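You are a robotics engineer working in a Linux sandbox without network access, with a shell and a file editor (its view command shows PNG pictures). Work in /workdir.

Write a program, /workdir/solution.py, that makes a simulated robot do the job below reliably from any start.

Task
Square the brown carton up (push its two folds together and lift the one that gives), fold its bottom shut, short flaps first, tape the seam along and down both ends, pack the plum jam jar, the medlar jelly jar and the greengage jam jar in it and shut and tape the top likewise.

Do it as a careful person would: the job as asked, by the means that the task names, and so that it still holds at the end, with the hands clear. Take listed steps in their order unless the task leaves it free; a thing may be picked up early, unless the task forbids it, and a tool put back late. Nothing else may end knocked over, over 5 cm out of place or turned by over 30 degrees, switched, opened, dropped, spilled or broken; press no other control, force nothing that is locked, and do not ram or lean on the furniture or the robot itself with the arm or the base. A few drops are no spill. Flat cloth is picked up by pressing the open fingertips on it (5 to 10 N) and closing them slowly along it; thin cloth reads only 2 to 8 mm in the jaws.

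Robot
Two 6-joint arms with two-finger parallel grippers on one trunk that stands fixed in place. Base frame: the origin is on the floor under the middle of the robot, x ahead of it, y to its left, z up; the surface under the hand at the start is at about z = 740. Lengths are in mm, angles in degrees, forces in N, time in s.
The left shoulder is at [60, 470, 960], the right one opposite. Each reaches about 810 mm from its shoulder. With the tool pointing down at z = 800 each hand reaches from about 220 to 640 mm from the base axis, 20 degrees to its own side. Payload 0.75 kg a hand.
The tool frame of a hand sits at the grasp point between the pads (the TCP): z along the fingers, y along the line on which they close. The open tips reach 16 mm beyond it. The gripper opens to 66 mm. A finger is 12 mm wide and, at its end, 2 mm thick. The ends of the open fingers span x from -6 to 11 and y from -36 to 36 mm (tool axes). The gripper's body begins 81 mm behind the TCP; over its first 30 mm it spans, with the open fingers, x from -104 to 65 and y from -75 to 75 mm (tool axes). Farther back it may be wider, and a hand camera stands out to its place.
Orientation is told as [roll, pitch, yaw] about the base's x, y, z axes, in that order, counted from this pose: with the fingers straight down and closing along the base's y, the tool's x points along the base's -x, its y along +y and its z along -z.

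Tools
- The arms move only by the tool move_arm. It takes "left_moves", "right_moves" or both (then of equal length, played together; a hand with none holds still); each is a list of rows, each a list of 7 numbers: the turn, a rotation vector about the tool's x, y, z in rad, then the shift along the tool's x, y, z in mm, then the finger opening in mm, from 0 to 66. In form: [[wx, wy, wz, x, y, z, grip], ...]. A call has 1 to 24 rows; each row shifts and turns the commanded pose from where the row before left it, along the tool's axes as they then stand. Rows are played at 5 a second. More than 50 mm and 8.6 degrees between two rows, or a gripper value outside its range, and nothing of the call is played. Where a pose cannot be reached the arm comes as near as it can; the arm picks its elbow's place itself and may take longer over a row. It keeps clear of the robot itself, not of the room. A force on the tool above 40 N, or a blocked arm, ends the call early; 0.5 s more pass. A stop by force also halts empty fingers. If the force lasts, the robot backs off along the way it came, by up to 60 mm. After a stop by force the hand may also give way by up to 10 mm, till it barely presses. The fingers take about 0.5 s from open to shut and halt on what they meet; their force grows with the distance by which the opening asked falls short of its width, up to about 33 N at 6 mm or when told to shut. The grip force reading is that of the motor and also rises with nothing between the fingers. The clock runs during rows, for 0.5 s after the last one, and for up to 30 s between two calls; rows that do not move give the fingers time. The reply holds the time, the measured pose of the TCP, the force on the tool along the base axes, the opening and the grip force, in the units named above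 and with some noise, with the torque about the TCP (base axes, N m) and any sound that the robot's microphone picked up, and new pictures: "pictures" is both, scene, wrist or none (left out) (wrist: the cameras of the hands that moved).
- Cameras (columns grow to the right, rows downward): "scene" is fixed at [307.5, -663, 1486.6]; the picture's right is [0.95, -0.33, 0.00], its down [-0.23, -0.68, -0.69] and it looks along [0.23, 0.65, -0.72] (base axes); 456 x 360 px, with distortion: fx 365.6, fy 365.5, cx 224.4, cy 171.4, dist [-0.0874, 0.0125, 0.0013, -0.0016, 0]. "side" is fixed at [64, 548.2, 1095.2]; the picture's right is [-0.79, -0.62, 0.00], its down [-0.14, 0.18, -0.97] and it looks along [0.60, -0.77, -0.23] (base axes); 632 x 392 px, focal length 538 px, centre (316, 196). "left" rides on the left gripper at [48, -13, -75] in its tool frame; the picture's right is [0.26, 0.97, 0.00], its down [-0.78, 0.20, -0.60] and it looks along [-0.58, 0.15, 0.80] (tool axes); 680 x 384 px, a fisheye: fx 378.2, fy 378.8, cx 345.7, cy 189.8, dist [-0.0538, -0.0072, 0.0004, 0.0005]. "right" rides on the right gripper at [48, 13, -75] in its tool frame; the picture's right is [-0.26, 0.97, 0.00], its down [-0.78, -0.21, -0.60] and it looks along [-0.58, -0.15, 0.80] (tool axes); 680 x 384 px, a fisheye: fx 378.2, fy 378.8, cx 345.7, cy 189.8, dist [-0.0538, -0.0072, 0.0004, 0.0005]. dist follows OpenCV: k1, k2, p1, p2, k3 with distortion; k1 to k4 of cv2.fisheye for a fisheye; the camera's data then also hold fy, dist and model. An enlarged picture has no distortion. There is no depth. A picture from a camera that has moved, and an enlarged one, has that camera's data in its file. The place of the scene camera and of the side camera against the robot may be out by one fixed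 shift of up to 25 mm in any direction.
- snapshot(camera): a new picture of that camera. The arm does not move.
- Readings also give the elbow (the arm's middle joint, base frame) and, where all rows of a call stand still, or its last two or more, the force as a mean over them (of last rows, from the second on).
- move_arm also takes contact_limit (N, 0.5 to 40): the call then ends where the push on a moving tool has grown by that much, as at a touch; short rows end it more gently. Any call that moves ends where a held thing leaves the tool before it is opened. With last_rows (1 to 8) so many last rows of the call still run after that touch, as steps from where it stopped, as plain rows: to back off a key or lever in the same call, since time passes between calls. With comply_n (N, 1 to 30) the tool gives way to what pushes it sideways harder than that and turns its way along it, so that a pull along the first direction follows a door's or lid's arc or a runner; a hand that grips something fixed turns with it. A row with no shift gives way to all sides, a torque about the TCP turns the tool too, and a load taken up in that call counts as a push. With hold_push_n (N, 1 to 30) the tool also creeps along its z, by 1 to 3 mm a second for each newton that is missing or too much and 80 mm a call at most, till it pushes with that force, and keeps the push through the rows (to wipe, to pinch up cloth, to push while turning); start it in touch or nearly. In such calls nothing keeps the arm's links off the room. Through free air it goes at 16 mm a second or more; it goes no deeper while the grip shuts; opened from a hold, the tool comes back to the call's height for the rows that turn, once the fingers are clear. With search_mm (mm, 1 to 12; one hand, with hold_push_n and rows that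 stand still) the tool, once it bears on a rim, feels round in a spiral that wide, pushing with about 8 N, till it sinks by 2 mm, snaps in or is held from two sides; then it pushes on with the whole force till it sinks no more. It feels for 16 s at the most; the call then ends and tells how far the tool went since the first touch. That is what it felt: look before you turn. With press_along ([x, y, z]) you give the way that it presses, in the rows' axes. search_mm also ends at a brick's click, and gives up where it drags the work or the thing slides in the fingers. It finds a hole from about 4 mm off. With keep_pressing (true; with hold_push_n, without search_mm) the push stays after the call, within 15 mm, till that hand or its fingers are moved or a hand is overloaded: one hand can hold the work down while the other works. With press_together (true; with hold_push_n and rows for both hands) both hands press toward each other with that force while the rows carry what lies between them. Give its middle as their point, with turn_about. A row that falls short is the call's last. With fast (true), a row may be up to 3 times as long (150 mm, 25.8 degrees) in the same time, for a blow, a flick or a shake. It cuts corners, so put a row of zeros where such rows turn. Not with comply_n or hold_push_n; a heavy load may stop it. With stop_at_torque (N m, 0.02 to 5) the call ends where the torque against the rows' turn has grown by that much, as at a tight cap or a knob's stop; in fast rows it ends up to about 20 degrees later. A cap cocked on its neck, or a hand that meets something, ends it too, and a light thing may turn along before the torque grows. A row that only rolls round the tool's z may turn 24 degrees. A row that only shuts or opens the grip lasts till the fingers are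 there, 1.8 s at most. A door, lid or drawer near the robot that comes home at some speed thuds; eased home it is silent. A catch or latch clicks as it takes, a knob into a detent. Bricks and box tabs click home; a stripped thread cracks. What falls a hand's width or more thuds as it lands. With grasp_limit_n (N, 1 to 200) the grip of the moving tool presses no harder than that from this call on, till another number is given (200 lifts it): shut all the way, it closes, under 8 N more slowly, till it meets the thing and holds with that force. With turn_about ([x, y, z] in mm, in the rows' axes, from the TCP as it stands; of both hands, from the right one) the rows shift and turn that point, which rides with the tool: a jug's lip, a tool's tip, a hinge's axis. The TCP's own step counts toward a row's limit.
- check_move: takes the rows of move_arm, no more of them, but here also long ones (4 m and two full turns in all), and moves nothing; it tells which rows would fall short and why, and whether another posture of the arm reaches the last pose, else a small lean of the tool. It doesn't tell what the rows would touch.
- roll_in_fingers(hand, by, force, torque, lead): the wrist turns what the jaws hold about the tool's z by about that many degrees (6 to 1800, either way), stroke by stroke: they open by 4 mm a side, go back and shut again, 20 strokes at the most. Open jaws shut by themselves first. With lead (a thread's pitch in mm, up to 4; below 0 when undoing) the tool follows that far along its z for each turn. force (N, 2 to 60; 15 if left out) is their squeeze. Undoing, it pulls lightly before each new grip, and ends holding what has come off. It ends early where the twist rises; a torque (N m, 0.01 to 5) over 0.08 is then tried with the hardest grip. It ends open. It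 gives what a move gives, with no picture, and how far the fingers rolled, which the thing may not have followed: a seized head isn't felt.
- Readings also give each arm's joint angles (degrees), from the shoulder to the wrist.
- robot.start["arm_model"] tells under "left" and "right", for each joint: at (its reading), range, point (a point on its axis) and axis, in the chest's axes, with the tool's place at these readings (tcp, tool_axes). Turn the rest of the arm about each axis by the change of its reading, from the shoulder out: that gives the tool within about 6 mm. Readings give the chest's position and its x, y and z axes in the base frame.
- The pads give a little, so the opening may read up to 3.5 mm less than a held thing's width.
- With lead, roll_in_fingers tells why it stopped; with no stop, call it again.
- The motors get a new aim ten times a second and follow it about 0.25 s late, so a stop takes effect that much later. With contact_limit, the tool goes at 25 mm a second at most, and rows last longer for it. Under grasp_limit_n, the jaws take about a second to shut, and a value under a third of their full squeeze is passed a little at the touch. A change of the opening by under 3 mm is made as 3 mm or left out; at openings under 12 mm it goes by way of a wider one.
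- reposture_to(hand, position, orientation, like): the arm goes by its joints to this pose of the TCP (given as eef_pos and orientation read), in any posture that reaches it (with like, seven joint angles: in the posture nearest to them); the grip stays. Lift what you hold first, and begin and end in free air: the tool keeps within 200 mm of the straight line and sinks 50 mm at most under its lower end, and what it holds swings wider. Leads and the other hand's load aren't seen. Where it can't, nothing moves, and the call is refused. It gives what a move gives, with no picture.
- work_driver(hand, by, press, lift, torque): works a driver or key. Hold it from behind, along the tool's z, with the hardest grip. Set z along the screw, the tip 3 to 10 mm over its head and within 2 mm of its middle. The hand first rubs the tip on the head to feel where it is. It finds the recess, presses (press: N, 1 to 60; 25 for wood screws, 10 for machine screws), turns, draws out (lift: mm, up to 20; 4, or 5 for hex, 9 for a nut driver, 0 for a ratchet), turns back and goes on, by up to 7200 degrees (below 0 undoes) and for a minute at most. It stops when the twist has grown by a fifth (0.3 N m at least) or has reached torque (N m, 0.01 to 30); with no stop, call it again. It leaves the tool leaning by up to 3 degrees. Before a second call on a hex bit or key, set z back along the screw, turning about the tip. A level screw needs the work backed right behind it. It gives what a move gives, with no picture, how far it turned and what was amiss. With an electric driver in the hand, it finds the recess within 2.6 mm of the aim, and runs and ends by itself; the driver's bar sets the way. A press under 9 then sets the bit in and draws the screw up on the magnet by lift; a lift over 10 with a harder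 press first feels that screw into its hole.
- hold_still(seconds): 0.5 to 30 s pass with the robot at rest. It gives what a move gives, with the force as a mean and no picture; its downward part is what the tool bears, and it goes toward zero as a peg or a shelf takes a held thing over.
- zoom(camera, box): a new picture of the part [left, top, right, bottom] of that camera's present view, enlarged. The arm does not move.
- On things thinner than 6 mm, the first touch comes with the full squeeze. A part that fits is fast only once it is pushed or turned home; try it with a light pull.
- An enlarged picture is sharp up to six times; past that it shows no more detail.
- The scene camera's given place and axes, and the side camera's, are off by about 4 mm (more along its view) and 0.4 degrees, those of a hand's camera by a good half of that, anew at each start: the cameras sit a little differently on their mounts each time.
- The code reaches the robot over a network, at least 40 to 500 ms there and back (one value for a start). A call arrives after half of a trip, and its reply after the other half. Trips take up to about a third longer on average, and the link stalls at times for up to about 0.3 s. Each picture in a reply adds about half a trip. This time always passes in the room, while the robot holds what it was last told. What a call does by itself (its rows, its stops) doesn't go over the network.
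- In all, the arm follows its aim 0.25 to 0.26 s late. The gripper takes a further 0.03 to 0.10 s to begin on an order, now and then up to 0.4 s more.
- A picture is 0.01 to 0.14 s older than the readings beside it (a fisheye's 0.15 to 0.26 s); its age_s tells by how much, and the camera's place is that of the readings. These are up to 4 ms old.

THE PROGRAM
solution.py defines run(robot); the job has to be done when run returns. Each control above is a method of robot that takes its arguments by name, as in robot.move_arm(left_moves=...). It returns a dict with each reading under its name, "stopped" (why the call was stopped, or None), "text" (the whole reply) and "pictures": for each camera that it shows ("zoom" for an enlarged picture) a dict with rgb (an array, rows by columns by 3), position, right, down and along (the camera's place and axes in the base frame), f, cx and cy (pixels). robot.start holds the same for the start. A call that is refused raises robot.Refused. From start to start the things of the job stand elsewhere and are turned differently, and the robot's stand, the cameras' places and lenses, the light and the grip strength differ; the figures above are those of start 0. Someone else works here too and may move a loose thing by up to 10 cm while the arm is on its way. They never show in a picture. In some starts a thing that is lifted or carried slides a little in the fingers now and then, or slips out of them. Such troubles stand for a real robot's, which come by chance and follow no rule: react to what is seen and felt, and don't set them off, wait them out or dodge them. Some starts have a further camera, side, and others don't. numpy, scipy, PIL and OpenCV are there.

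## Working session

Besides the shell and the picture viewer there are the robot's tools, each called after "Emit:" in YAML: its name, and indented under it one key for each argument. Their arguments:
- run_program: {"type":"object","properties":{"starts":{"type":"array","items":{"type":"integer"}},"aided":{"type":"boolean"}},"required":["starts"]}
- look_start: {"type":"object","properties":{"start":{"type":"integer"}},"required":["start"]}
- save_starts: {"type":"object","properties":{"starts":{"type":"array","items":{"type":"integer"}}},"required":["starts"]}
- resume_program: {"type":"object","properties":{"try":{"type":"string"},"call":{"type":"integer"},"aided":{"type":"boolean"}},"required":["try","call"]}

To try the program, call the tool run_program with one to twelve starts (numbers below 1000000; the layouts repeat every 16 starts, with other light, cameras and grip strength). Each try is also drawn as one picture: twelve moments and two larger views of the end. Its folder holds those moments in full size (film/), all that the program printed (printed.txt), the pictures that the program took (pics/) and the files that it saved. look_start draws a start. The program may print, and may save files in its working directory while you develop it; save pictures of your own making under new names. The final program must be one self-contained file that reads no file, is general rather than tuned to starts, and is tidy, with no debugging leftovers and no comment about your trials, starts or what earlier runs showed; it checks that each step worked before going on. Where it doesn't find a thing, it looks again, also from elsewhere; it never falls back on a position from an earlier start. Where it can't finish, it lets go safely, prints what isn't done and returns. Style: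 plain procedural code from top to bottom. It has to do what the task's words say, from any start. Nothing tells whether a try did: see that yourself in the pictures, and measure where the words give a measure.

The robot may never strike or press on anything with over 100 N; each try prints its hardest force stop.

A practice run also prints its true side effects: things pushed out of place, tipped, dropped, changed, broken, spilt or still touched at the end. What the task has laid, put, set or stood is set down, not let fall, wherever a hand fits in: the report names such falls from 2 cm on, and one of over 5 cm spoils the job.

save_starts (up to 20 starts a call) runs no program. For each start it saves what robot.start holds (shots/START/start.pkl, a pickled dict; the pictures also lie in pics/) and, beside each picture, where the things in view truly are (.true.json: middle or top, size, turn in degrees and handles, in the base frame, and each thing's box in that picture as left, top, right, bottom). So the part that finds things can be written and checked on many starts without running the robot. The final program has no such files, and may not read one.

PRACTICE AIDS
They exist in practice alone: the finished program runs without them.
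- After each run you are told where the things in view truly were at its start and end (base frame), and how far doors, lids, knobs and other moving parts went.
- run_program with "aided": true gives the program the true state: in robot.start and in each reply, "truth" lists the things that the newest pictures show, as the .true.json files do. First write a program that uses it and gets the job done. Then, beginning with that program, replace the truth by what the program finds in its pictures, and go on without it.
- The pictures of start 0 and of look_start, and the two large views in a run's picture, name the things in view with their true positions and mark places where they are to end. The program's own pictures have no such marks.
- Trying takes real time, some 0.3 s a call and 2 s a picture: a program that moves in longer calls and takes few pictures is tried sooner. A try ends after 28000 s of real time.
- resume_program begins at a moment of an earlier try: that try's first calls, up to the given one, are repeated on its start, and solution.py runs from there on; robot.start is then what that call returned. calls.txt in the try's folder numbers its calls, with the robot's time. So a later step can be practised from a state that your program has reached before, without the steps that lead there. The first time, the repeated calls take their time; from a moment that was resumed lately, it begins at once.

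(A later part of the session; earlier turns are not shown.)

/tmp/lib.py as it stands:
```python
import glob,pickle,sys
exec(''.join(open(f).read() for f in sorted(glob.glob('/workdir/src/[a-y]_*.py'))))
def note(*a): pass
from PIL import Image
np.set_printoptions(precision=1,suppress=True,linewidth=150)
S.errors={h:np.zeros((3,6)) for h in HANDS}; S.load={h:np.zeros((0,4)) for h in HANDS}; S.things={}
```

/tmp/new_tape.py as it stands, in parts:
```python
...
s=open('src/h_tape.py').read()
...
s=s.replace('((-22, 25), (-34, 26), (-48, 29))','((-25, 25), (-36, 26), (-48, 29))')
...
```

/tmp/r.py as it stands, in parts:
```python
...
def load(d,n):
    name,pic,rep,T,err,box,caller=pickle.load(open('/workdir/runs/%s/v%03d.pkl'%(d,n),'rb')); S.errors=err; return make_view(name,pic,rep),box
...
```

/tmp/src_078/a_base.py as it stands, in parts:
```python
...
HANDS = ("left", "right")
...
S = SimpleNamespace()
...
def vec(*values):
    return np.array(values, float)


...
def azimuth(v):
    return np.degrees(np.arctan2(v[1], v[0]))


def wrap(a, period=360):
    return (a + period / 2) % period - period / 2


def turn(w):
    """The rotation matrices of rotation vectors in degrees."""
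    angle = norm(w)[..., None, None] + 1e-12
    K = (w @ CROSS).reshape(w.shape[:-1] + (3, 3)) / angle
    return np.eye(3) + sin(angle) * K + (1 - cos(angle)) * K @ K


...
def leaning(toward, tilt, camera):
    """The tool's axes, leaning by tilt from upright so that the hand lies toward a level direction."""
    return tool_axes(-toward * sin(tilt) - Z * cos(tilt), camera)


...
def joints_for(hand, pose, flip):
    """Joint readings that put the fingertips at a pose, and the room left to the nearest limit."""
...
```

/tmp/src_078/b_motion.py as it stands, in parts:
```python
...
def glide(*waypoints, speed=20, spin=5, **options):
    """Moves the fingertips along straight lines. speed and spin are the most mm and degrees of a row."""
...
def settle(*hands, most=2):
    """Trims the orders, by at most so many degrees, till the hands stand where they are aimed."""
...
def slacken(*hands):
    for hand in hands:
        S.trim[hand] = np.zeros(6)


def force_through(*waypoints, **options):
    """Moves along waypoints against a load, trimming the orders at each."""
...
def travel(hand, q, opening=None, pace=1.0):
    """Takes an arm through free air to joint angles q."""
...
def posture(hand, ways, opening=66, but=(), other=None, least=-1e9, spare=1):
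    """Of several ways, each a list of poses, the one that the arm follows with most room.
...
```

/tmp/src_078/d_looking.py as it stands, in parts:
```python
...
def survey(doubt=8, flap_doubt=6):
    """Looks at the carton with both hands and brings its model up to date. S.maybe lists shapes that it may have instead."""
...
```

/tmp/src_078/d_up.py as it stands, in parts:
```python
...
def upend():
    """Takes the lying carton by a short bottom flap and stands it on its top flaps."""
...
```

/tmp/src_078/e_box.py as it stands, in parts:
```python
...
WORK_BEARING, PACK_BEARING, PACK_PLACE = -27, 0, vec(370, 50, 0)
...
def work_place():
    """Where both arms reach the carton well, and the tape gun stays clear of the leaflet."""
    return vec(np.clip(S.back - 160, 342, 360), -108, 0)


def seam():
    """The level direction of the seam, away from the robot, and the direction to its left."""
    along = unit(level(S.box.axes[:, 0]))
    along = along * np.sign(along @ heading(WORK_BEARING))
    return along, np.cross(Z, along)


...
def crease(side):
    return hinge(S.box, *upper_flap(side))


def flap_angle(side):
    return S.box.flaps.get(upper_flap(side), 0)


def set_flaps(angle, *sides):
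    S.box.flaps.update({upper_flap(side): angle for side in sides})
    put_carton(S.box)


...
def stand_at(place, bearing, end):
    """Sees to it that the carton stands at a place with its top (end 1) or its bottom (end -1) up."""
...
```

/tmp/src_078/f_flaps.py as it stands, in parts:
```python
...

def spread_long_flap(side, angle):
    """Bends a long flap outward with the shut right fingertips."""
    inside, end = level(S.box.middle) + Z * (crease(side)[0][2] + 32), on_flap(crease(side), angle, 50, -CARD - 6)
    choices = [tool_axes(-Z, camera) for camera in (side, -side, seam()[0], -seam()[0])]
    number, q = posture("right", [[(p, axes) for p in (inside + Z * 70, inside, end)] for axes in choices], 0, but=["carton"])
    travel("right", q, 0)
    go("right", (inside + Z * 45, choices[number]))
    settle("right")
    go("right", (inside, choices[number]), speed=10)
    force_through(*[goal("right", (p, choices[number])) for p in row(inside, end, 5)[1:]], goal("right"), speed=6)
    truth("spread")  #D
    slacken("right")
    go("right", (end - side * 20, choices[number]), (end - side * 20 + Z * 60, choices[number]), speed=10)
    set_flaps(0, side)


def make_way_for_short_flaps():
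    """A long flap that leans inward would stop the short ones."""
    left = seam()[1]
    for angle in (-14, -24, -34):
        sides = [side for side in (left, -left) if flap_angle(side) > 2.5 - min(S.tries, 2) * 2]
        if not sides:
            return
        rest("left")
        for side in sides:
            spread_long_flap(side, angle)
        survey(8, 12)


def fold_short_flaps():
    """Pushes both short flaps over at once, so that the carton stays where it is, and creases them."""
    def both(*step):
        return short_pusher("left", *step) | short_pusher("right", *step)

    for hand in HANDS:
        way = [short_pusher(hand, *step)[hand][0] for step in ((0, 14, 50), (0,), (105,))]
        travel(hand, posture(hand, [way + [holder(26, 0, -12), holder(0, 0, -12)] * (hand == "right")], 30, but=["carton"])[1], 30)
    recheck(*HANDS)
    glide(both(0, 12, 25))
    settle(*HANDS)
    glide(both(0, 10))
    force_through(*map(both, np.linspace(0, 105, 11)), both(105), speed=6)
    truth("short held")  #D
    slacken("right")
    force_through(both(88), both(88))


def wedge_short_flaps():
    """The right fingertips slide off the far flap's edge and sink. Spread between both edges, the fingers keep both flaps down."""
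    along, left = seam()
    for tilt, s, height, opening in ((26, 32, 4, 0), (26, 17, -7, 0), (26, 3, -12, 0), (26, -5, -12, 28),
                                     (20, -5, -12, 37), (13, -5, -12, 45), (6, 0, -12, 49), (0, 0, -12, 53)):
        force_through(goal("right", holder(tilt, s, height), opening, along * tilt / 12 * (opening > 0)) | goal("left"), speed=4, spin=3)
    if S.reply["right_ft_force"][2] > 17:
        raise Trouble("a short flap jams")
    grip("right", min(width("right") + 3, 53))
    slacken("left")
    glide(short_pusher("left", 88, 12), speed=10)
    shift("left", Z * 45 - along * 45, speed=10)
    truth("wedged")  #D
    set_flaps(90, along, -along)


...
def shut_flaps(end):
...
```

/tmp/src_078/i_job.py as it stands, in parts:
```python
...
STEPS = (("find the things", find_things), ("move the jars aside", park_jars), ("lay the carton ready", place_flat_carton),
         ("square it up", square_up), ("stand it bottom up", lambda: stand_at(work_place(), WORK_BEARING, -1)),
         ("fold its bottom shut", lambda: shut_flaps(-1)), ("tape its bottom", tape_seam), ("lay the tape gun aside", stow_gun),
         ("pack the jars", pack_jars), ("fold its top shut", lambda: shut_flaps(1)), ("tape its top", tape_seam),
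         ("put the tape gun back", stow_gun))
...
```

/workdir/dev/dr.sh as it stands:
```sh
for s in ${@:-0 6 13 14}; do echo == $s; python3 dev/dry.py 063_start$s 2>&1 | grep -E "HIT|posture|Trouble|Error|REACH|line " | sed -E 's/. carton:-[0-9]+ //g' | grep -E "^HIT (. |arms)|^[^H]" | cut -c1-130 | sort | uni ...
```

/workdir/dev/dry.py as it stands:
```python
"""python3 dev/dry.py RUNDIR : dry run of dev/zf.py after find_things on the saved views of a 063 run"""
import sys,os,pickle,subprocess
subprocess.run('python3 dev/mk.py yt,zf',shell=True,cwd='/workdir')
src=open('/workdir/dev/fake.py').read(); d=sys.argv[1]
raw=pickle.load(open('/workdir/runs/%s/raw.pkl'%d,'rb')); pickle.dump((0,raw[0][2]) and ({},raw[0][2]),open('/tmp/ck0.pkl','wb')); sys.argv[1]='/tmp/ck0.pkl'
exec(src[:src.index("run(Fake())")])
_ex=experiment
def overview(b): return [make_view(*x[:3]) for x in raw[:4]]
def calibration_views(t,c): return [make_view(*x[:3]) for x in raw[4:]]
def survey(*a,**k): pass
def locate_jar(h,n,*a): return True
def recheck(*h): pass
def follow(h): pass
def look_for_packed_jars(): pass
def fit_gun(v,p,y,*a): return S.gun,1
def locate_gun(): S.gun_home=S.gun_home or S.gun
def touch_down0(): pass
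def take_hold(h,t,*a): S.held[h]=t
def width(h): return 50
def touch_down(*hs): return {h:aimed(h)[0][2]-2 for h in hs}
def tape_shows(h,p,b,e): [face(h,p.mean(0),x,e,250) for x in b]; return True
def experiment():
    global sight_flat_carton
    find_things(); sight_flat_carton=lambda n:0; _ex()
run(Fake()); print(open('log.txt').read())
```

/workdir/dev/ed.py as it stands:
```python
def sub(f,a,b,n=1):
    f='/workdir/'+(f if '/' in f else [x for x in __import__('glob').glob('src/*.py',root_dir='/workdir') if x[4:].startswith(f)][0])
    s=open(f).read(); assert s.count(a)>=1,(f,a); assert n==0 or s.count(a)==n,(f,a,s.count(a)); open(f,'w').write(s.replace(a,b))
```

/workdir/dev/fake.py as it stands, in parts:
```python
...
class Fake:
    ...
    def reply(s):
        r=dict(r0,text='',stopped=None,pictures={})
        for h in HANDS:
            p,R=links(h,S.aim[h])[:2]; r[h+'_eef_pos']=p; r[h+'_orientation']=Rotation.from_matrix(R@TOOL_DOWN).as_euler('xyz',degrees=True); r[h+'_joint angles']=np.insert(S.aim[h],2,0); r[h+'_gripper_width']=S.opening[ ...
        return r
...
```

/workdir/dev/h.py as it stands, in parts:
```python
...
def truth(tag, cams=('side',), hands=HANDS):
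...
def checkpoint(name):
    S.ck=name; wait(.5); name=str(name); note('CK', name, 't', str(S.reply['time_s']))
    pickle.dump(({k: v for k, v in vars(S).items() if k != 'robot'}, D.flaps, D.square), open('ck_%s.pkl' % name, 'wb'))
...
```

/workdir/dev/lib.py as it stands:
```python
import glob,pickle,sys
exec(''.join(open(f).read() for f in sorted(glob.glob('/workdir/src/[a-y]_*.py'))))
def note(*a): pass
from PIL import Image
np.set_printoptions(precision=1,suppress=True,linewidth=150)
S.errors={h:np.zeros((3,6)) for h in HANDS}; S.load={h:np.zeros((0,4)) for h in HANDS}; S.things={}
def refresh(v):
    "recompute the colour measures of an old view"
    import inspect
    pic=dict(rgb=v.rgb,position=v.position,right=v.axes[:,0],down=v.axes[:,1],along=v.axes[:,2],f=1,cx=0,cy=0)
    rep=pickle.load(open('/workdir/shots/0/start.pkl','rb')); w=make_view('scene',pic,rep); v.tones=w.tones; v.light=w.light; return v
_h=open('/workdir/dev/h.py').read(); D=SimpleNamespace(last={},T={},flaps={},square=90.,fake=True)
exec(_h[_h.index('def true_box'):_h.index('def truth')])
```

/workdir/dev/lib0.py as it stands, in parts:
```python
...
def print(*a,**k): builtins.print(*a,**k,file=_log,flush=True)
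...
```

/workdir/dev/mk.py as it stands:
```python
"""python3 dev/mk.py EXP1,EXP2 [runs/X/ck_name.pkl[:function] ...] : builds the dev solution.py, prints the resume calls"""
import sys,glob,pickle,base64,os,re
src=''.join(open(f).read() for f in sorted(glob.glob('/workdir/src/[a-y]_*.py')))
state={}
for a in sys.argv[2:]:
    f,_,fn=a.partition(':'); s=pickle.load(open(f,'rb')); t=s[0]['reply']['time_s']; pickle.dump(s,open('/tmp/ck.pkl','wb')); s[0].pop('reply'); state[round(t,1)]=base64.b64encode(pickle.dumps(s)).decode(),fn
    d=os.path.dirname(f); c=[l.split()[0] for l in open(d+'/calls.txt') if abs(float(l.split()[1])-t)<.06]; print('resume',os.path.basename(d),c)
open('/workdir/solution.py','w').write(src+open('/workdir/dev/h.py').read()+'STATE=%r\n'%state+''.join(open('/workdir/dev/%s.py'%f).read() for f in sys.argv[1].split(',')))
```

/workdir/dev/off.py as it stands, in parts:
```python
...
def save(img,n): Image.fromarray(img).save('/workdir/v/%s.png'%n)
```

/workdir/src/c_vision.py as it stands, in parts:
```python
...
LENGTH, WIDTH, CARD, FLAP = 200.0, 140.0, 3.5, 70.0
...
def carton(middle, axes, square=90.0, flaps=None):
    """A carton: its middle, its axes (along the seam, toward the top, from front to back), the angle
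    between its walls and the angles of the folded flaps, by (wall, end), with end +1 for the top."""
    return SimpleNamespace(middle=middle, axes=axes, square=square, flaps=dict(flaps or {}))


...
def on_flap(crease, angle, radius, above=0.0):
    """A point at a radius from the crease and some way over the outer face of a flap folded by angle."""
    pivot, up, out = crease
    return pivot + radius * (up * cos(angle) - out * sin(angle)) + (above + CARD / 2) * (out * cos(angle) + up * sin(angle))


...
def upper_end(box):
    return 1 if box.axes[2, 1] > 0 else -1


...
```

```bash
cd /workdir && cut -c1-170 runs/080_start6/log.txt; ls runs/080_start6/*.png | tr '\n' ' '
```

```text
recheck fold_short_flaps 0.91 1.2
short held C (351 -106 859) yaw -28 up (0 0 -57) sq 87 lb:102 rb:102 L (1 2 -3) (0 5 3) 0 R (-3 2 -2) (-1 3 4) 0
CK held t 554.6
w0 C (346 -113 859) yaw -31 up (-0 0 -57) sq 91 lb:83 rb:83 L (-5 -1 -1) (1 -8 1) 0 R (7 1 4) (6 3 0) 0
    (21 -36 51) (-3.6 -2.4 -1.8)
w0 C (347 -114 859) yaw -32 up (0 0 -57) sq 91 lb:80 rb:84 L (-4 -2 2) (-2 2 -0) 0 R (-6 0 -2) (6 4 0) 0
    (-4.6 -29 34) (-3.9 -1.7 -1.7)
w0 C (349 -114 859) yaw -32 up (-0 0 -57) sq 91 lb:78 rb:77 L (-1 -2 4) (-1 2 1) 0 R (-2 -0 -1) (6 3 -0) 0
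    (-16.1 -22 30) (-6.8 -0.99 -1.7)
w28 C (360 -117 859) yaw -31 up (0 0 -57) sq 91 lb:78 rb:80 L (4 2 2) (0 -2 5) 0 R (3 -1 0) (5 5 0) 28
    (-29 -16.4 31) (-17.4 1.9 -1.7)
w37 C (359 -119 859) yaw -31 up (-0 0 -57) sq 92 lb:78 rb:82 L (2 1 1) (0 1 4) 0 R (6 -3 1) (6 5 1) 36
    (-25 -16.9 32) (-16.6 3.4 -1.7)
w45 C (358 -120 859) yaw -31 up (0 0 -57) sq 92 ft:3 lb:75 rb:75 L (1 0 3) (-0 1 6) 0 R (11 -5 7) (5 2 7) 41
    (-19.7 -17.5 38) (-15.7 4.8 -1.7)
w49 C (359 -120 859) yaw -31 up (0 -0 -57) sq 92 ft:3 lb:77 rb:71 L (2 0 2) (2 2 6) 0 R (10 -2 9) (3 1 13) 43
    (-15.9 -17.3 40) (-16.3 4.7 -1.7)
w53 C (359 -120 859) yaw -31 up (0 -0 -57) sq 92 ft:3 lb:80 rb:68 L (2 -0 0) (1 -0 6) 0 R (14 -2 10) (5 0 19) 44
    (-12.4 -17.5 41) (-16.3 4.4 -1.7)
wedged C (351 -122 859) yaw -31 up (-0 0 -57) sq 93 ft:6 lb:93 rb:82 L (-0 3 -8) (1 -7 -1) 0 R (4 -4 -7) (6 -1 14) 38
follow 0.95 (-6.3 -5 0.1) (-0.07 -0.07 -4)
  is C (350 -122 859) yaw -31 up (0 0 -57) sq 93 ft:6 lb:93 rb:83
left long C (343 -122 859) yaw -30 up (0 0 -57) sq 93 ft:10 lb:96 bb:89 rb:90 L (-8 -2 -3) (11 1 8) 66 R (-2 -7 -11) (-2 -7 17) 41
follow 0.24 (-19.7 3.1 0.69) (0.24 -0 -0.72)
  is C (310 -141 859) yaw -29 up (-0 -0 -57) sq 92 lb:90 bb:82 rb:89
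right long C (335 -114 859) yaw -35 up (-0 -0 -57) sq 87 lb:90 bt:9 fb:90 bb:85 rb:90 L (2 1 0) (-7 9 5) 66 R (0 -0 -0) (-0 -2 10) 0
survey 0.98 C (324 -122 857) yaw -35 up (-1 0 -57) sq 87 fb:47 bb:51 lb:89 rb:91
  is C (330 -116 859) yaw -34 up (-0 -0 -57) sq 88 lb:88 fb:47 bb:51 rb:88
runs/080_start6/03_short held.png runs/080_start6/04_w0.png runs/080_start6/05_w0.png runs/080_start6/06_w0.png runs/080_start6/07_w0.png runs/080_start6/08_w0.png runs/080_start6/09_w0.png runs/080_start6/10_w0.png runs/080_start6/11_w0.png runs/080_start6/12_w0.png runs/080_start6/13_w28.png runs/080_start6/14_w28.png runs/080_start6/15_w28.png runs/080_start6/16_z.png runs/080_start6/17_w37.png runs/080_start6/18_w37.png runs/080_start6/19_w37.png runs/080_start6/20_z.png runs/080_start6/21_w45.png runs/080_start6/22_w45.png runs/080_start6/23_w45.png runs/080_start6/24_z.png runs/080_start6/25_w49.png runs/080_start6/26_w49.png runs/080_start6/27_w49.png runs/080_start6/28_z.png runs/080_start6/29_w53.png runs/080_start6/30_w53.png runs/080_start6/31_w53.png runs/080_start6/32_z.png runs/080_start6/33_wedged.png runs/080_start6/35_left long.png runs/080_start6/37_right long.png runs/080_start6/film.png 
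```

```bash
cd /workdir && python3 -c "
from PIL import Image
fs=['16_z','24_z','32_z','14_w28','22_w45','30_w53']
M=Image.new('RGB',(1350,600))
for i,f in enumerate(fs):
    im=Image.open('runs/080_start6/%s.png'%f); M.paste(im.resize((450,345 if i<3 else 254)),(i%3*450,i//3*345))
M.save('v/a.png')"; sed -n 1,200p src/a_base.py | grep -n -A8 "FINGER_BALLS =" ; cat src/e_box.py
```

```text
121:FINGER_BALLS = np.array([(3, 1, -3, 3), (-3, 1, -3, 3), (0, 4, -14, 7), (8, 8, -30, 8), (-8, 8, -30, 8),
122-                         (15, 12, -48, 10), (-15, 12, -48, 10), (16, 15, -70, 13), (-16, 15, -70, 13)], float)
123-HAND_BALLS = np.array([(-2, y, -106, 23) for y in (-55, -20, 20, 55)] + [
124-    (-89, -8, -133, 27), (-89, 8, -133, 27), (-47, 0, -128, 20), (-2, 0, -146, 36), (-2, 0, -186, 34),
125-    (-2, 0, -216, 36), (52, 13, -94, 14), (33, 13, -98, 9)], float)
126-
127-
128-def links(hand, q):
129-    """TCP, tool axes, elbow and wrist of an ideal arm at joint angles q, or at each row of them."""


# ---------------------------------------------------------------- the standing carton

WORK_BEARING, PACK_BEARING, PACK_PLACE = -27, 0, vec(370, 50, 0)
HALF_HEIGHT = 48 + CARD / 2


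def work_place():
    """Where both arms reach the carton well, and the tape gun stays clear of the leaflet."""
    return vec(np.clip(S.back - 160, 342, 360), -108, 0)


def seam():
    """The level direction of the seam, away from the robot, and the direction to its left."""
    along = unit(level(S.box.axes[:, 0]))
    along = along * np.sign(along @ heading(WORK_BEARING))
    return along, np.cross(Z, along)


def upper_flap(side):
    return max(WALLS, key=lambda wall: wall_frame(S.box, wall)[2] @ side), upper_end(S.box)


def crease(side):
    return hinge(S.box, *upper_flap(side))


def flap_angle(side):
    return S.box.flaps.get(upper_flap(side), 0)


def set_flaps(angle, *sides):
    S.box.flaps.update({upper_flap(side): angle for side in sides})
    put_carton(S.box)


def lead_by_flap(place, bearing):
    """Takes the open carton by an upright long flap and leads it to a place."""
    box, (along, left) = S.box, seam()
    spot = on_flap(crease(-left), flap_angle(-left), 48, -CARD / 2)
    swing, start = wrap(bearing - azimuth(along)), level(box.middle)

    def pose(axes, share, height):
        W = turn(Z * swing * share)
        return start + (place - start) * share + W @ (spot - start) + Z * height, W @ axes

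    choices = [tool_axes(-Z, camera) for camera in (along, -along)]
    number, q = posture("right", [[pose(axes, 0, 60)] + [pose(axes, t, 0) for t in (0, .5, 1)] for axes in choices], 36, but=["carton"])
    axes = choices[number]
    travel("right", q, 36)
    recheck("right")
    go("right", pose(axes, 0, 30))
    settle("right")
    go("right", pose(axes, 0, 0), speed=10)
    take_hold("right", "carton")
    go("right", *[pose(axes, t, 5) for t in np.linspace(0, 1, 7)], speed=10, spin=3)
    settle("right")
    go("right", pose(axes, 1, 0))
    let_go("right", 36)
    go("right", pose(axes, 1, 60))
    put_carton(carton(place + Z * box.middle[2], turn(Z * swing) @ box.axes, box.square, box.flaps))
    survey()


def carry_box(place, bearing, overturn=False):
    """Takes the carton between both hands' fingertips and slides it to a place, or turns it over on the way."""
    box, (along, left) = S.box, seam()
    swing, first = wrap(bearing - azimuth(along)), 0 if overturn else 180
    start, landed = box.middle + along * 20 - Z * 16 * cos(first), place + Z * (TABLE + HALF_HEIGHT if overturn else box.middle[2])
    end = landed + Z * 16 - heading(bearing) * 20 * cos(first)

    def pose(hand, middle, roll, yaw, slant, lean, gap=0):
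        W, lean = turn(Z * yaw), lean * cos(roll)
        out, up = W @ left * SIDE[hand], W @ turn(left * (roll + slant)) @ Z
        return middle + out * (WIDTH / 2 + CARD + 1 + gap), tool_axes(-out * cos(lean) - up * sin(lean), up)

    def way(sense):
        steps = [(start + (end - start) * t, sense * (first + (180 - first) * t), swing * t) for t in np.linspace(0, 1, 13)]
        return steps[:1] + [(level(p) + Z * 912, *angles) for p, *angles in steps] + [(end + Z * 8, *steps[-1][1:])] if overturn else steps

    def plan(sense, lean):
        return {h: posture(h, [[pose(h, *step, slant, lean) for step in way(sense)] for slant in slants], but=["carton"], other=NOWHERE)
                for h in HANDS}

    slants, choices = (0, 18, -18), ((1, 10), (-1, 10), (1, 18), (-1, 18)) if overturn else ((1, 10), (1, 25), (1, 40))
    (sense, lean), chosen = first_that_works(lambda choice: plan(*choice), choices)
    steps = way(sense)

    def both(step, gap=0, force=0):
        return {h: (pose(h, *step, slants[chosen[h][0]], lean, gap), 66, -turn(Z * step[2]) @ left * SIDE[h] * force) for h in HANDS}

    for hand in HANDS:
        travel(hand, joints_for(hand, both(steps[0], 30)[hand][0], flip_of(chosen[hand][1]))[0], 66)
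    recheck(*HANDS)
    carried_box = carton(landed, turn(Z * swing) @ turn(left * (180 - first)) @ box.axes, box.square, box.flaps)
    S.maybe = [carried_box]
    glide(both(steps[0], 6))
    settle(*HANDS)
    glide(both(steps[0], 0, 1), both(steps[0], 0, 10), speed=3)
    for step in steps[1:]:
        glide(both(step, 0, 10), speed=10, spin=4)
        for hand in HANDS:
            correct(hand, 2, .6)
    last = steps[-1][1:]
    glide(both((end - Z * 2, *last), 0, 10), speed=3)
    truth("carried")  #D
    slacken(*HANDS)
    glide(both((end, *last)), both((end + Z * 5, *last), 30), speed=6)
    put_carton(carried_box)
    S.maybe = [box]
    survey()


def stand_at(place, bearing, end):
    """Sees to it that the carton stands at a place with its top (end 1) or its bottom (end -1) up."""
    for k in range(6):
        tube = max(S.box.flaps.values(), default=0) < 35
        if not standing(S.box) and tube:
            square_up()
            upend()
        elif not standing(S.box):
            break
        elif upper_end(S.box) != end:
            try:
                carry_box(place, bearing, True)
            except Unreachable:
                carry_box(work_place(), WORK_BEARING / 2)
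        elif max(norm(level(S.box.middle - place)), 2 * abs(wrap(bearing - azimuth(seam()[0])))) < 15 - 3 * min(S.tries, 2) + 2 * k:
            return
        else:
            (lead_by_flap if tube else carry_box)(place, bearing)
    raise Trouble("the carton does not stand as it should")
```

View /workdir/v/a.png

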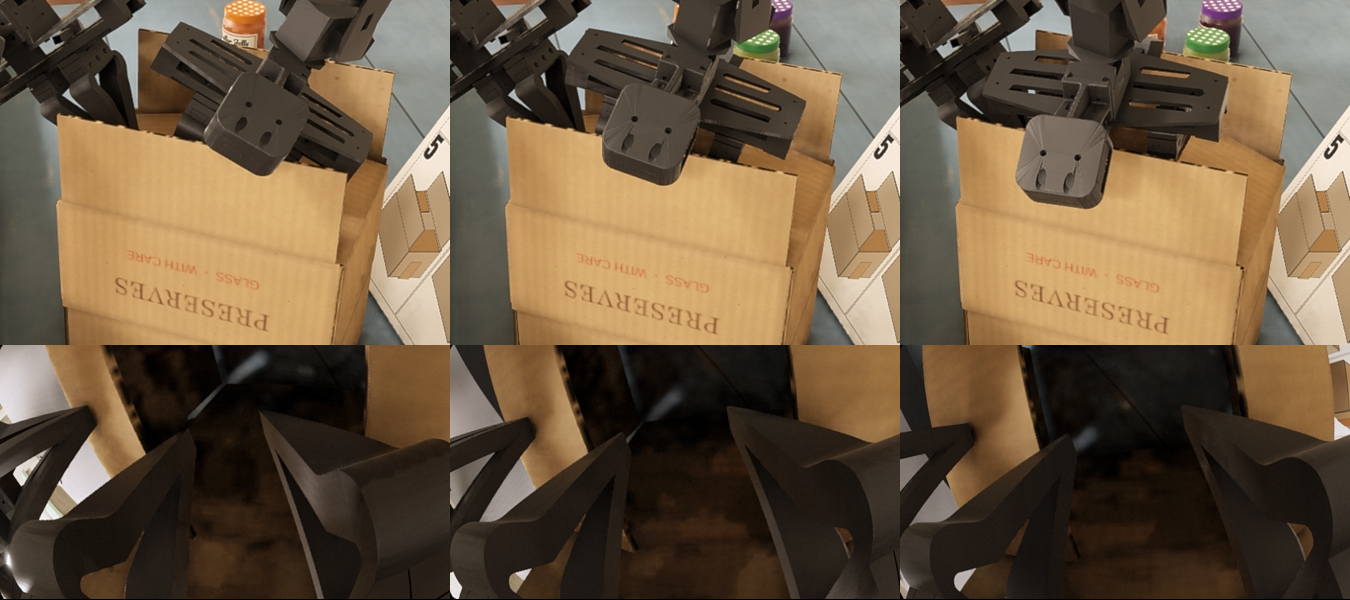

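```bash
cd /workdir && grep -c "^spread" runs/078_*/log.txt; grep -B2 -A3 "^spread" runs/078_start{23,150,27,0,155}/log.txt | cut -c1-190 | head -30; grep -h -B3 "recheck fold_short" runs/07[48]_*/log.txt | grep -E "survey|  is" | grep -E "up \(.* 57\)" | cut -c1-130
```

```text
runs/078_start0/log.txt:0
runs/078_start139/log.txt:0
runs/078_start15/log.txt:0
runs/078_start150/log.txt:0
runs/078_start155/log.txt:0
runs/078_start23/log.txt:0
runs/078_start27/log.txt:0
runs/078_start6/log.txt:9
survey 0.94 C (359 -105 788) yaw 154 up (0 0 57) sq 89 fb:90 bb:90 lb:90 rb:90
  is C (357 -108 790) yaw 153 up (-0 -0 57) sq 89 fb:90 bb:90 lb:90 rb:90
survey 0.87 C (361 -109 788) yaw 153 up (0 -0 57) sq 87 fb:90 bb:90 lb:90 rb:90
  is C (359 -109 790) yaw 153 up (0 0 57) sq 87 bb:90 fb:90 lb:90 rb:90
survey 0.99 C (361 -106 788) yaw 154 up (0 -0 57) sq 91 fb:90 bb:90 lb:90 rb:90
  is C (356 -108 790) yaw 153 up (-0 0 57) sq 90 lb:90 fb:90 bb:90 rb:90
survey 0.95 C (360 -104 790) yaw 153 up (-0 -0 57) sq 88 fb:90 bb:90 lb:90 rb:90
  is C (356 -106 790) yaw 153 up (-0 -0 57) sq 87 lb:90 fb:90 bb:90 rb:90
survey 0.98 C (360 -108 788) yaw 153 up (0 -0 57) sq 90 fb:90 bb:90 lb:90 rb:90 bt:4
  is C (363 -105 790) yaw 153 up (0 0 57) sq 89 lb:90 bb:90 fb:90 rb:90 bt:4
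survey 0.96 C (360 -112 788) yaw 153 up (1 -0 57) sq 90 fb:90 bb:90 lb:90 rb:90 bt:4
  is C (364 -109 790) yaw 153 up (0 -0 57) sq 89 lb:90 bb:90 fb:90 rb:90 bt:4
survey 0.95 C (360 -111 788) yaw 153 up (0 -0 57) sq 90 fb:90 bb:90 lb:90 rb:90 bt:4
  is C (363 -108 790) yaw 153 up (-0 -0 57) sq 89 lb:90 bb:90 fb:90 rb:90 bt:4
survey 0.95 C (360 -110 788) yaw 153 up (0 -0 57) sq 90 fb:90 bb:90 lb:90 rb:90 bt:4
  is C (363 -107 790) yaw 153 up (-0 -0 57) sq 89 lb:90 bb:90 fb:90 rb:90 bt:4
survey 0.94 C (363 -112 788) yaw 153 up (1 -0 57) sq 90 fb:90 bb:90 lb:90 rb:90 bt:4
  is C (365 -108 790) yaw 153 up (-0 -0 57) sq 89 lb:90 bb:90 fb:90 rb:90 bt:4
survey 0.95 C (358 -111 788) yaw 153 up (0 -0 57) sq 90 fb:90 bb:90 lb:90 rb:90 bt:4
  is C (362 -108 790) yaw 153 up (0 0 57) sq 89 lb:90 bb:90 fb:90 rb:90 bt:4
survey 0.95 C (362 -112 789) yaw 152 up (0 -0 57) sq 90 fb:90 bb:90 lb:90 rb:90 bt:4
  is C (365 -109 790) yaw 153 up (0 -0 57) sq 89 lb:90 bb:90 fb:90 rb:90 bt:4
survey 0.95 C (361 -109 788) yaw 153 up (0 -0 57) sq 90 fb:90 bb:90 lb:90 rb:90 bt:4
  is C (364 -106 790) yaw 153 up (0 -0 57) sq 89 lb:90 bb:90 fb:90 rb:90 bt:4
survey 0.82 C (360 -107 788) yaw 153 up (0 -0 57) sq 88 fb:90 bb:90 lb:90 rb:90
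  is C (357 -111 790) yaw 152 up (0 -0 57) sq 87 lb:90 fb:90 bb:90 rb:90
survey 0.97 C (359 -108 789) yaw 153 up (0 0 57) sq 90 fb:90 bb:90 lb:90 rb:90
  is C (363 -108 790) yaw 153 up (-0 -0 57) sq 90 lb:90 fb:90 bb:90 rb:90
survey 0.93 C (360 -107 788) yaw 154 up (0 0 57) sq 90 fb:90 bb:90 lb:90 rb:90
  is C (357 -106 790) yaw 153 up (-0 0 57) sq 90 bb:90 lb:90 fb:90 rb:90
survey 0.89 C (361 -109 789) yaw 153 up (0 0 57) sq 88 fb:90 bb:90 lb:90 rb:90
  is C (362 -108 790) yaw 153 up (0 0 57) sq 87 lb:90 fb:90 bb:90 rb:90
survey 0.91 C (343 -106 788) yaw 153 up (0 -0 57) sq 88 fb:90 bb:90 lb:90 rb:90
  is C (348 -102 790) yaw 154 up (0 0 57) sq 87 lb:90 fb:90 bb:90 rb:90
survey 0.83 C (362 -108 789) yaw 153 up (0 -0 57) sq 87 fb:90 bb:90 lb:90 rb:90
  is C (359 -109 790) yaw 153 up (-0 0 57) sq 87 lb:90 fb:90 bb:90 rb:90
survey 0.97 C (361 -107 787) yaw 153 up (0 -0 57) sq 88 fb:90 bb:90 lb:90 rb:90
  is C (364 -105 790) yaw 153 up (0 -0 57) sq 88 lb:90 bb:90 fb:90 rb:90
survey 0.86 C (360 -106 789) yaw 153 up (0 -0 57) sq 90 fb:90 bb:90 lb:90 rb:90
  is C (357 -107 790) yaw 153 up (0 0 57) sq 90 bb:90 rb:90 fb:90 lb:90
```

```bash
cd /workdir && grep -n "HANDS =\|HANDS,\|def leaning" -A3 src/a_base.py | head -30; python3 - <<'E'
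exec(open('/workdir/dev/ed.py').read())
s=open('/workdir/src/f_flaps.py').read()
a=s.index('def spread_long_flap'); b=s.index('def fold_short_flaps')
s=s[:a]+'''def spread_long_flap(side, angle):
    """One hand backs a long wall, while the other one bends its flap outward."""
    along, left = seam()
    backer, pusher = HANDS if side @ left > 0 else HANDS[::-1]
    wall = S.box.middle + side * (WIDTH / 2 + CARD + 1)
    inside, end = on_flap(crease(side), 0, 50, -25), on_flap(crease(side), angle, 50, -CARD - 2)
    ways, axes = {backer: [wall + side * 30, wall, wall], pusher: [inside + Z * 50, inside, end]}, {}
    for hand, out, lean in ((backer, side, 65), (pusher, -side, 25)):
        choices = [leaning(out, lean, camera) for camera in (along, -along, out)]
        number, q = posture(hand, [[(p, choice) for p in ways[hand]] for choice in choices], 0, but=["carton"])
        travel(hand, q, 0)
        axes[hand] = choices[number]
    steps = [{hand: ((ways[hand][k], axes[hand]), None, None) for hand in HANDS} for k in range(3)]
    settle(*HANDS)
    glide(steps[1], speed=10)
    force_through(steps[2], steps[2], steps[2], speed=4)
    truth("spread")  #D
    slacken(*HANDS)
    glide(steps[1], steps[0], speed=10)
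    set_flaps(0, side)


def make_way_for_short_flaps():
    """A long flap that leans inward would stop the short ones."""
    left = seam()[1]
    for angle in (-18, -28, -38):
        sides = [side for side in (left, -left) if flap_angle(side) > (1.2 if S.tries else 2.2)]
        for side in sides:
            spread_long_flap(side, angle)
        if sides:
            stand_at(work_place(), WORK_BEARING, upper_end(survey(8, 12)))


'''+s[b:]
s=s.replace("force_through(both(88), both(88))","force_through(*[both(90 + 3 * min(S.tries, 2))] * 2)")
s=s.replace('''if S.reply["right_ft_force"][2] > 17:''','''if S.reply["right_ft_force"][2] > 20 + 3 * S.tries:''')
s=s.replace("stand_at(work_place(), WORK_BEARING, upper_end(survey(8, 12)))","survey(8, 12)\n            stand_at(work_place(), WORK_BEARING, upper_end(S.box))")
open('/workdir/src/f_flaps.py','w').write(s)
E
cp dev/zf.py /tmp/zf.bak && cat > dev/zf.py <<'E'
def experiment():
    for w,s in STEPS[1:]:
        if w=='stand it bottom up': upend(); S.box.middle+=vec(20,30,0)
        if w=='tape its bottom': continue
        if w.startswith('fold its'):
            stand_at(work_place(), WORK_BEARING, -1 if 'bottom' in w else 1); set_flaps(5, seam()[1], -seam()[1])
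        s()
        if w=='fold its top shut': return
E
bash dev/dr.sh 0 6; cp /tmp/zf.bak dev/zf.py; ls runs/074_start23/ck*
```

```text
16:HANDS = ("left", "right")
17-OTHER = {"left": "right", "right": "left"}
18-SIDE = {"left": 1, "right": -1}
19-TABLE = 740.0
--
92:def leaning(toward, tilt, camera):
93-    """The tool's axes, leaning by tilt from upright so that the hand lies toward a level direction."""
94-    return tool_axes(-toward * sin(tilt) - Z * cos(tilt), camera)
95-
== 0
      1 Trouble: the left arm cannot reach
      1   File "solution.py", line 514, in posture
      1   File "solution.py", line 2440, in experiment
      1   File "solution.py", line 2405, in run
      1   File "solution.py", line 2316, in <lambda>
      1   File "solution.py", line 1644, in shut_flaps
      1   File "solution.py", line 1553, in make_way_for_short_flaps
      1   File "solution.py", line 1534, in spread_long_flap
      1   File "/workdir/dev/dry.py", line 24, in experiment
== 6
      1 Trouble: the left arm cannot reach
      1   File "solution.py", line 514, in posture
      1   File "solution.py", line 2440, in experiment
      1   File "solution.py", line 2405, in run
      1   File "solution.py", line 2316, in <lambda>
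      1   File "solution.py", line 1644, in shut_flaps
      1   File "solution.py", line 1553, in make_way_for_short_flaps
      1   File "solution.py", line 1534, in spread_long_flap
      1   File "/workdir/dev/dry.py", line 24, in experiment
runs/074_start23/ck_1.pkl
runs/074_start23/ck_2.pkl
runs/074_start23/ck_3.pkl
runs/074_start23/ck_4.pkl
runs/074_start23/ck_5.pkl
runs/074_start23/ck_6.pkl
runs/074_start23/ck_7.pkl
runs/074_start23/ck_8.pkl
runs/074_start23/ck_9.pkl
```

```bash
cd /workdir && cat > /tmp/t7.py <<'E'
exec(open('/workdir/dev/lib.py').read())
s=pickle.load(open('/workdir/runs/074_start23/ck_9.pkl','rb')); vars(S).update(s[0]); b=S.box
for x0,z in ((342,790),(360,790),(360,859)):
    S.box=carton(vec(x0,-108,z),turn(Z*wrap(-27-azimuth(seam()[0])))@b.axes,90,b.flaps); along,left=seam()
    for side,backer,pusher in ((left,'left','right'),(-left,'right','left')):
        wall = S.box.middle + side * (WIDTH / 2 + CARD + 1)
        inside, end = on_flap(crease(side), 0, 50, -25), on_flap(crease(side), -38, 50, -CARD - 2)
        for hand,out,P,L in ((backer,side,[wall+side*30,wall],(45,55,65,80)),(pusher,-side,[inside+Z*50,inside,end],(25,35,45))):
            print(x0,z,hand,'backs' if hand==backer else 'pushes',[(l,[int(max(min(joints_for(hand,(p,leaning(out,l,c)),f)[1] for p in P) for f in (1,-1))) for c in (along,-along,out,-out)]) for l in L])
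E
python3 /tmp/t7.py
```

```text
342 790 left backs [(45, [17, 16, 17, 16]), (55, [15, 14, 15, 14]), (65, [11, 11, 11, 11]), (80, [4, 3, 4, 4])]
342 790 right pushes [(25, [34, 34, 34, 9]), (35, [19, 19, 19, 18]), (45, [8, 9, 9, 8])]
342 790 right backs [(45, [26, 26, 26, 25]), (55, [24, 25, 25, 19]), (65, [23, 24, 23, 18]), (80, [19, 19, 6, 19])]
342 790 left pushes [(25, [-53, -56, -56, -53]), (35, [-30, -34, -34, -31]), (45, [-11, -15, -14, -12])]
360 790 left backs [(45, [22, 25, 25, 25]), (55, [28, 28, 28, 28]), (65, [25, 25, 25, 25]), (80, [18, 17, 18, 17])]
360 790 right pushes [(25, [26, 40, 40, 40]), (35, [32, 37, 37, 37]), (45, [33, 33, 34, 34])]
360 790 right backs [(45, [39, 39, 39, 38]), (55, [39, 38, 39, 38]), (65, [33, 33, 33, 32]), (80, [23, 22, 23, 22])]
360 790 left pushes [(25, [-64, -66, -67, -63]), (35, [-32, -34, -35, -31]), (45, [-3, -5, -6, -2])]
360 859 left backs [(45, [21, 20, 21, 20]), (55, [20, 19, 19, 19]), (65, [17, 16, 17, 17]), (80, [11, 11, 11, 11])]
360 859 right pushes [(25, [44, 44, 44, 9]), (35, [32, 32, 32, 15]), (45, [19, 19, 19, 19])]
360 859 right backs [(45, [15, 16, 15, 16]), (55, [26, 27, 27, 26]), (65, [23, 23, 23, 23]), (80, [22, 23, 21, 23])]
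360 859 left pushes [(25, [-76, -80, -79, -76]), (35, [-53, -57, -56, -53]), (45, [-32, -36, -35, -33])]
```

```bash
cd /workdir && python3 - <<'E'
exec(open('/workdir/dev/ed.py').read())
sub('f_','''    for hand, out, lean in ((backer, side, 65), (pusher, -side, 25)):
        choices = [leaning(out, lean, camera) for camera in (along, -along, out)]
''','''    for hand, out, leans in ((backer, side, (55, 45)), (pusher, -side, (30, 55, 65))):
        choices = [leaning(out, lean, camera) for lean in leans for camera in (Z, along, -along)]
''')
E
cat > dev/zf.py <<'E'
def experiment():
    for w,s in STEPS[1:]:
        if w=='stand it bottom up': upend(); S.box.middle+=vec(20,30,0)
        if w=='tape its bottom': continue
        if w.startswith('fold its'):
            stand_at(work_place(), WORK_BEARING, -1 if 'bottom' in w else 1); set_flaps(5, seam()[1], -seam()[1])
        s()
        if w=='fold its top shut': return
E
bash dev/dr.sh 0 6; cp /tmp/zf.bak dev/zf.py; cat > dev/x32.py <<'E'
def experiment():
    shut_flaps(1)
    checkpoint('shut')
E
python3 dev/mk.py yt,x32 runs/074_start23/ck_9.pkl
```

```text
== 0
      1 posture left 23 2 (21 44 118 -63 -74 -1.4)
== 6
      1 HIT r fixed:-2 travel(hand, joints_for(hand, both(steps[0], 30)[hand][0], f
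      1 HIT r fixed:-2 glide(both((end, *last)), both((end + Z * 5, *last), 30), sp
resume 074_start23 ['1226']
```

Emit:
resume_program:
  try: "074_start23"
  call: 1226
  aided: true

```text
start 23: the program ran to its end; ended at 2772 s after 143 calls; force stops 0; side effects: none; picture: runs/081_start23/film.png
truly, at the start (base frame, mm): plum jam jar middle [353.0, 208.0, 772.0], turned -123.0 degrees; brown carton inside top [455.0, -174.0, 813.0], turned -118.0 degrees; medlar jelly jar middle [597.0, -11.0, 772.0], turned 117.0 degrees; greengage jam jar middle [318.0, 62.0, 772.0], turned 75.0 degrees; brown carton back bottom flap middle [352.0, -278.0, 751.0], turned to 0.0 degrees (shut 90.0, open 0.0); brown carton front bottom flap middle [418.0, -155.0, 742.0], turned to 0.0 degrees (shut 90.0, open 0.0); brown carton left bottom flap middle [436.0, -130.0, 748.0], turned to 0.0 degrees (shut 90.0, open 0.0); brown carton right bottom flap middle [342.0, -307.0, 744.0], turned to -0.0 degrees (shut 90.0, open 0.0); brown carton back wall middle [426.0, -318.0, 751.0], turned to 178.0 degrees (shut 90.0, open 0.0); brown carton left wall middle [506.0, -168.0, 748.0], turned to 2.0 degrees (shut 90.0, open 0.0); brown carton back top flap middle [500.0, -357.0, 751.0], turned to 0.0 degrees (shut 90.0, open 0.0); brown carton left top flap middle [577.0, -205.0, 748.0], turned to 0.0 degrees (shut 90.0, open 0.0); brown carton front top flap middle [566.0, -234.0, 742.0], turned to 0.0 degrees (shut 90.0, open 0.0)
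truly, at the end (base frame, mm): brown carton middle [341.0, -169.0, 790.0], turned 154.0 degrees; plum jam jar middle [374.0, -61.0, 778.0], turned -15.0 degrees; medlar jelly jar middle [388.0, -120.0, 778.0], turned 10.0 degrees; greengage jam jar middle [337.0, -133.0, 778.0], turned 4.0 degrees; brown carton back top flap middle [390.0, -64.0, 860.0], turned to 52.0 degrees (shut 90.0, open 0.0); brown carton front top flap middle [353.0, -144.0, 861.0], turned to 49.9 degrees (shut 90.0, open 0.0); brown carton right top flap middle [312.0, -74.0, 836.0], turned to 87.4 degrees (shut 90.0, open 0.0); brown carton left top flap middle [431.0, -133.0, 836.0], turned to 87.3 degrees (shut 90.0, open 0.0); brown carton back wall middle [402.0, -38.0, 790.0], turned to 90.8 degrees (shut 90.0, open 0.0); brown carton right wall middle [280.0, -59.0, 790.0], turned to 89.2 degrees (shut 90.0, open 0.0); brown carton left wall middle [464.0, -148.0, 790.0], turned to 89.2 degrees (shut 90.0, open 0.0)
truly, parts that move: brown carton back bottom flap turns from 90 (shut) to 0 (open) degrees: 0 at the start, 0 to 90.5 on the way, 90 at the end; brown carton front bottom flap turns from 90 (shut) to 0 (open) degrees: 0 at the start, -0.1 to 90.4 on the way, 90 at the end; brown carton left bottom flap turns from 90 (shut) to 0 (open) degrees: 0 at the start, -4.5 to 106 on the way, 89.7 at the end; brown carton right bottom flap turns from 90 (shut) to 0 (open) degrees: -0 at the start, -0 to 111.1 on the way, 89.7 at the end; brown carton back wall turns from 90 (shut) to 0 (open) degrees: 178 at the start, 45 to 178 on the way, 90.8 at the end; brown carton left wall turns from 90 (shut) to 0 (open) degrees: 2 at the start, 2 to 135 on the way, 89.2 at the end; brown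 carton back top flap turns from 90 (shut) to 0 (open) degrees: 0 at the start, -6 to 90.4 on the way, 52 at the end; brown carton left top flap turns from 90 (shut) to 0 (open) degrees: 0 at the start, 0 to 105.9 on the way, 87.3 at the end
```

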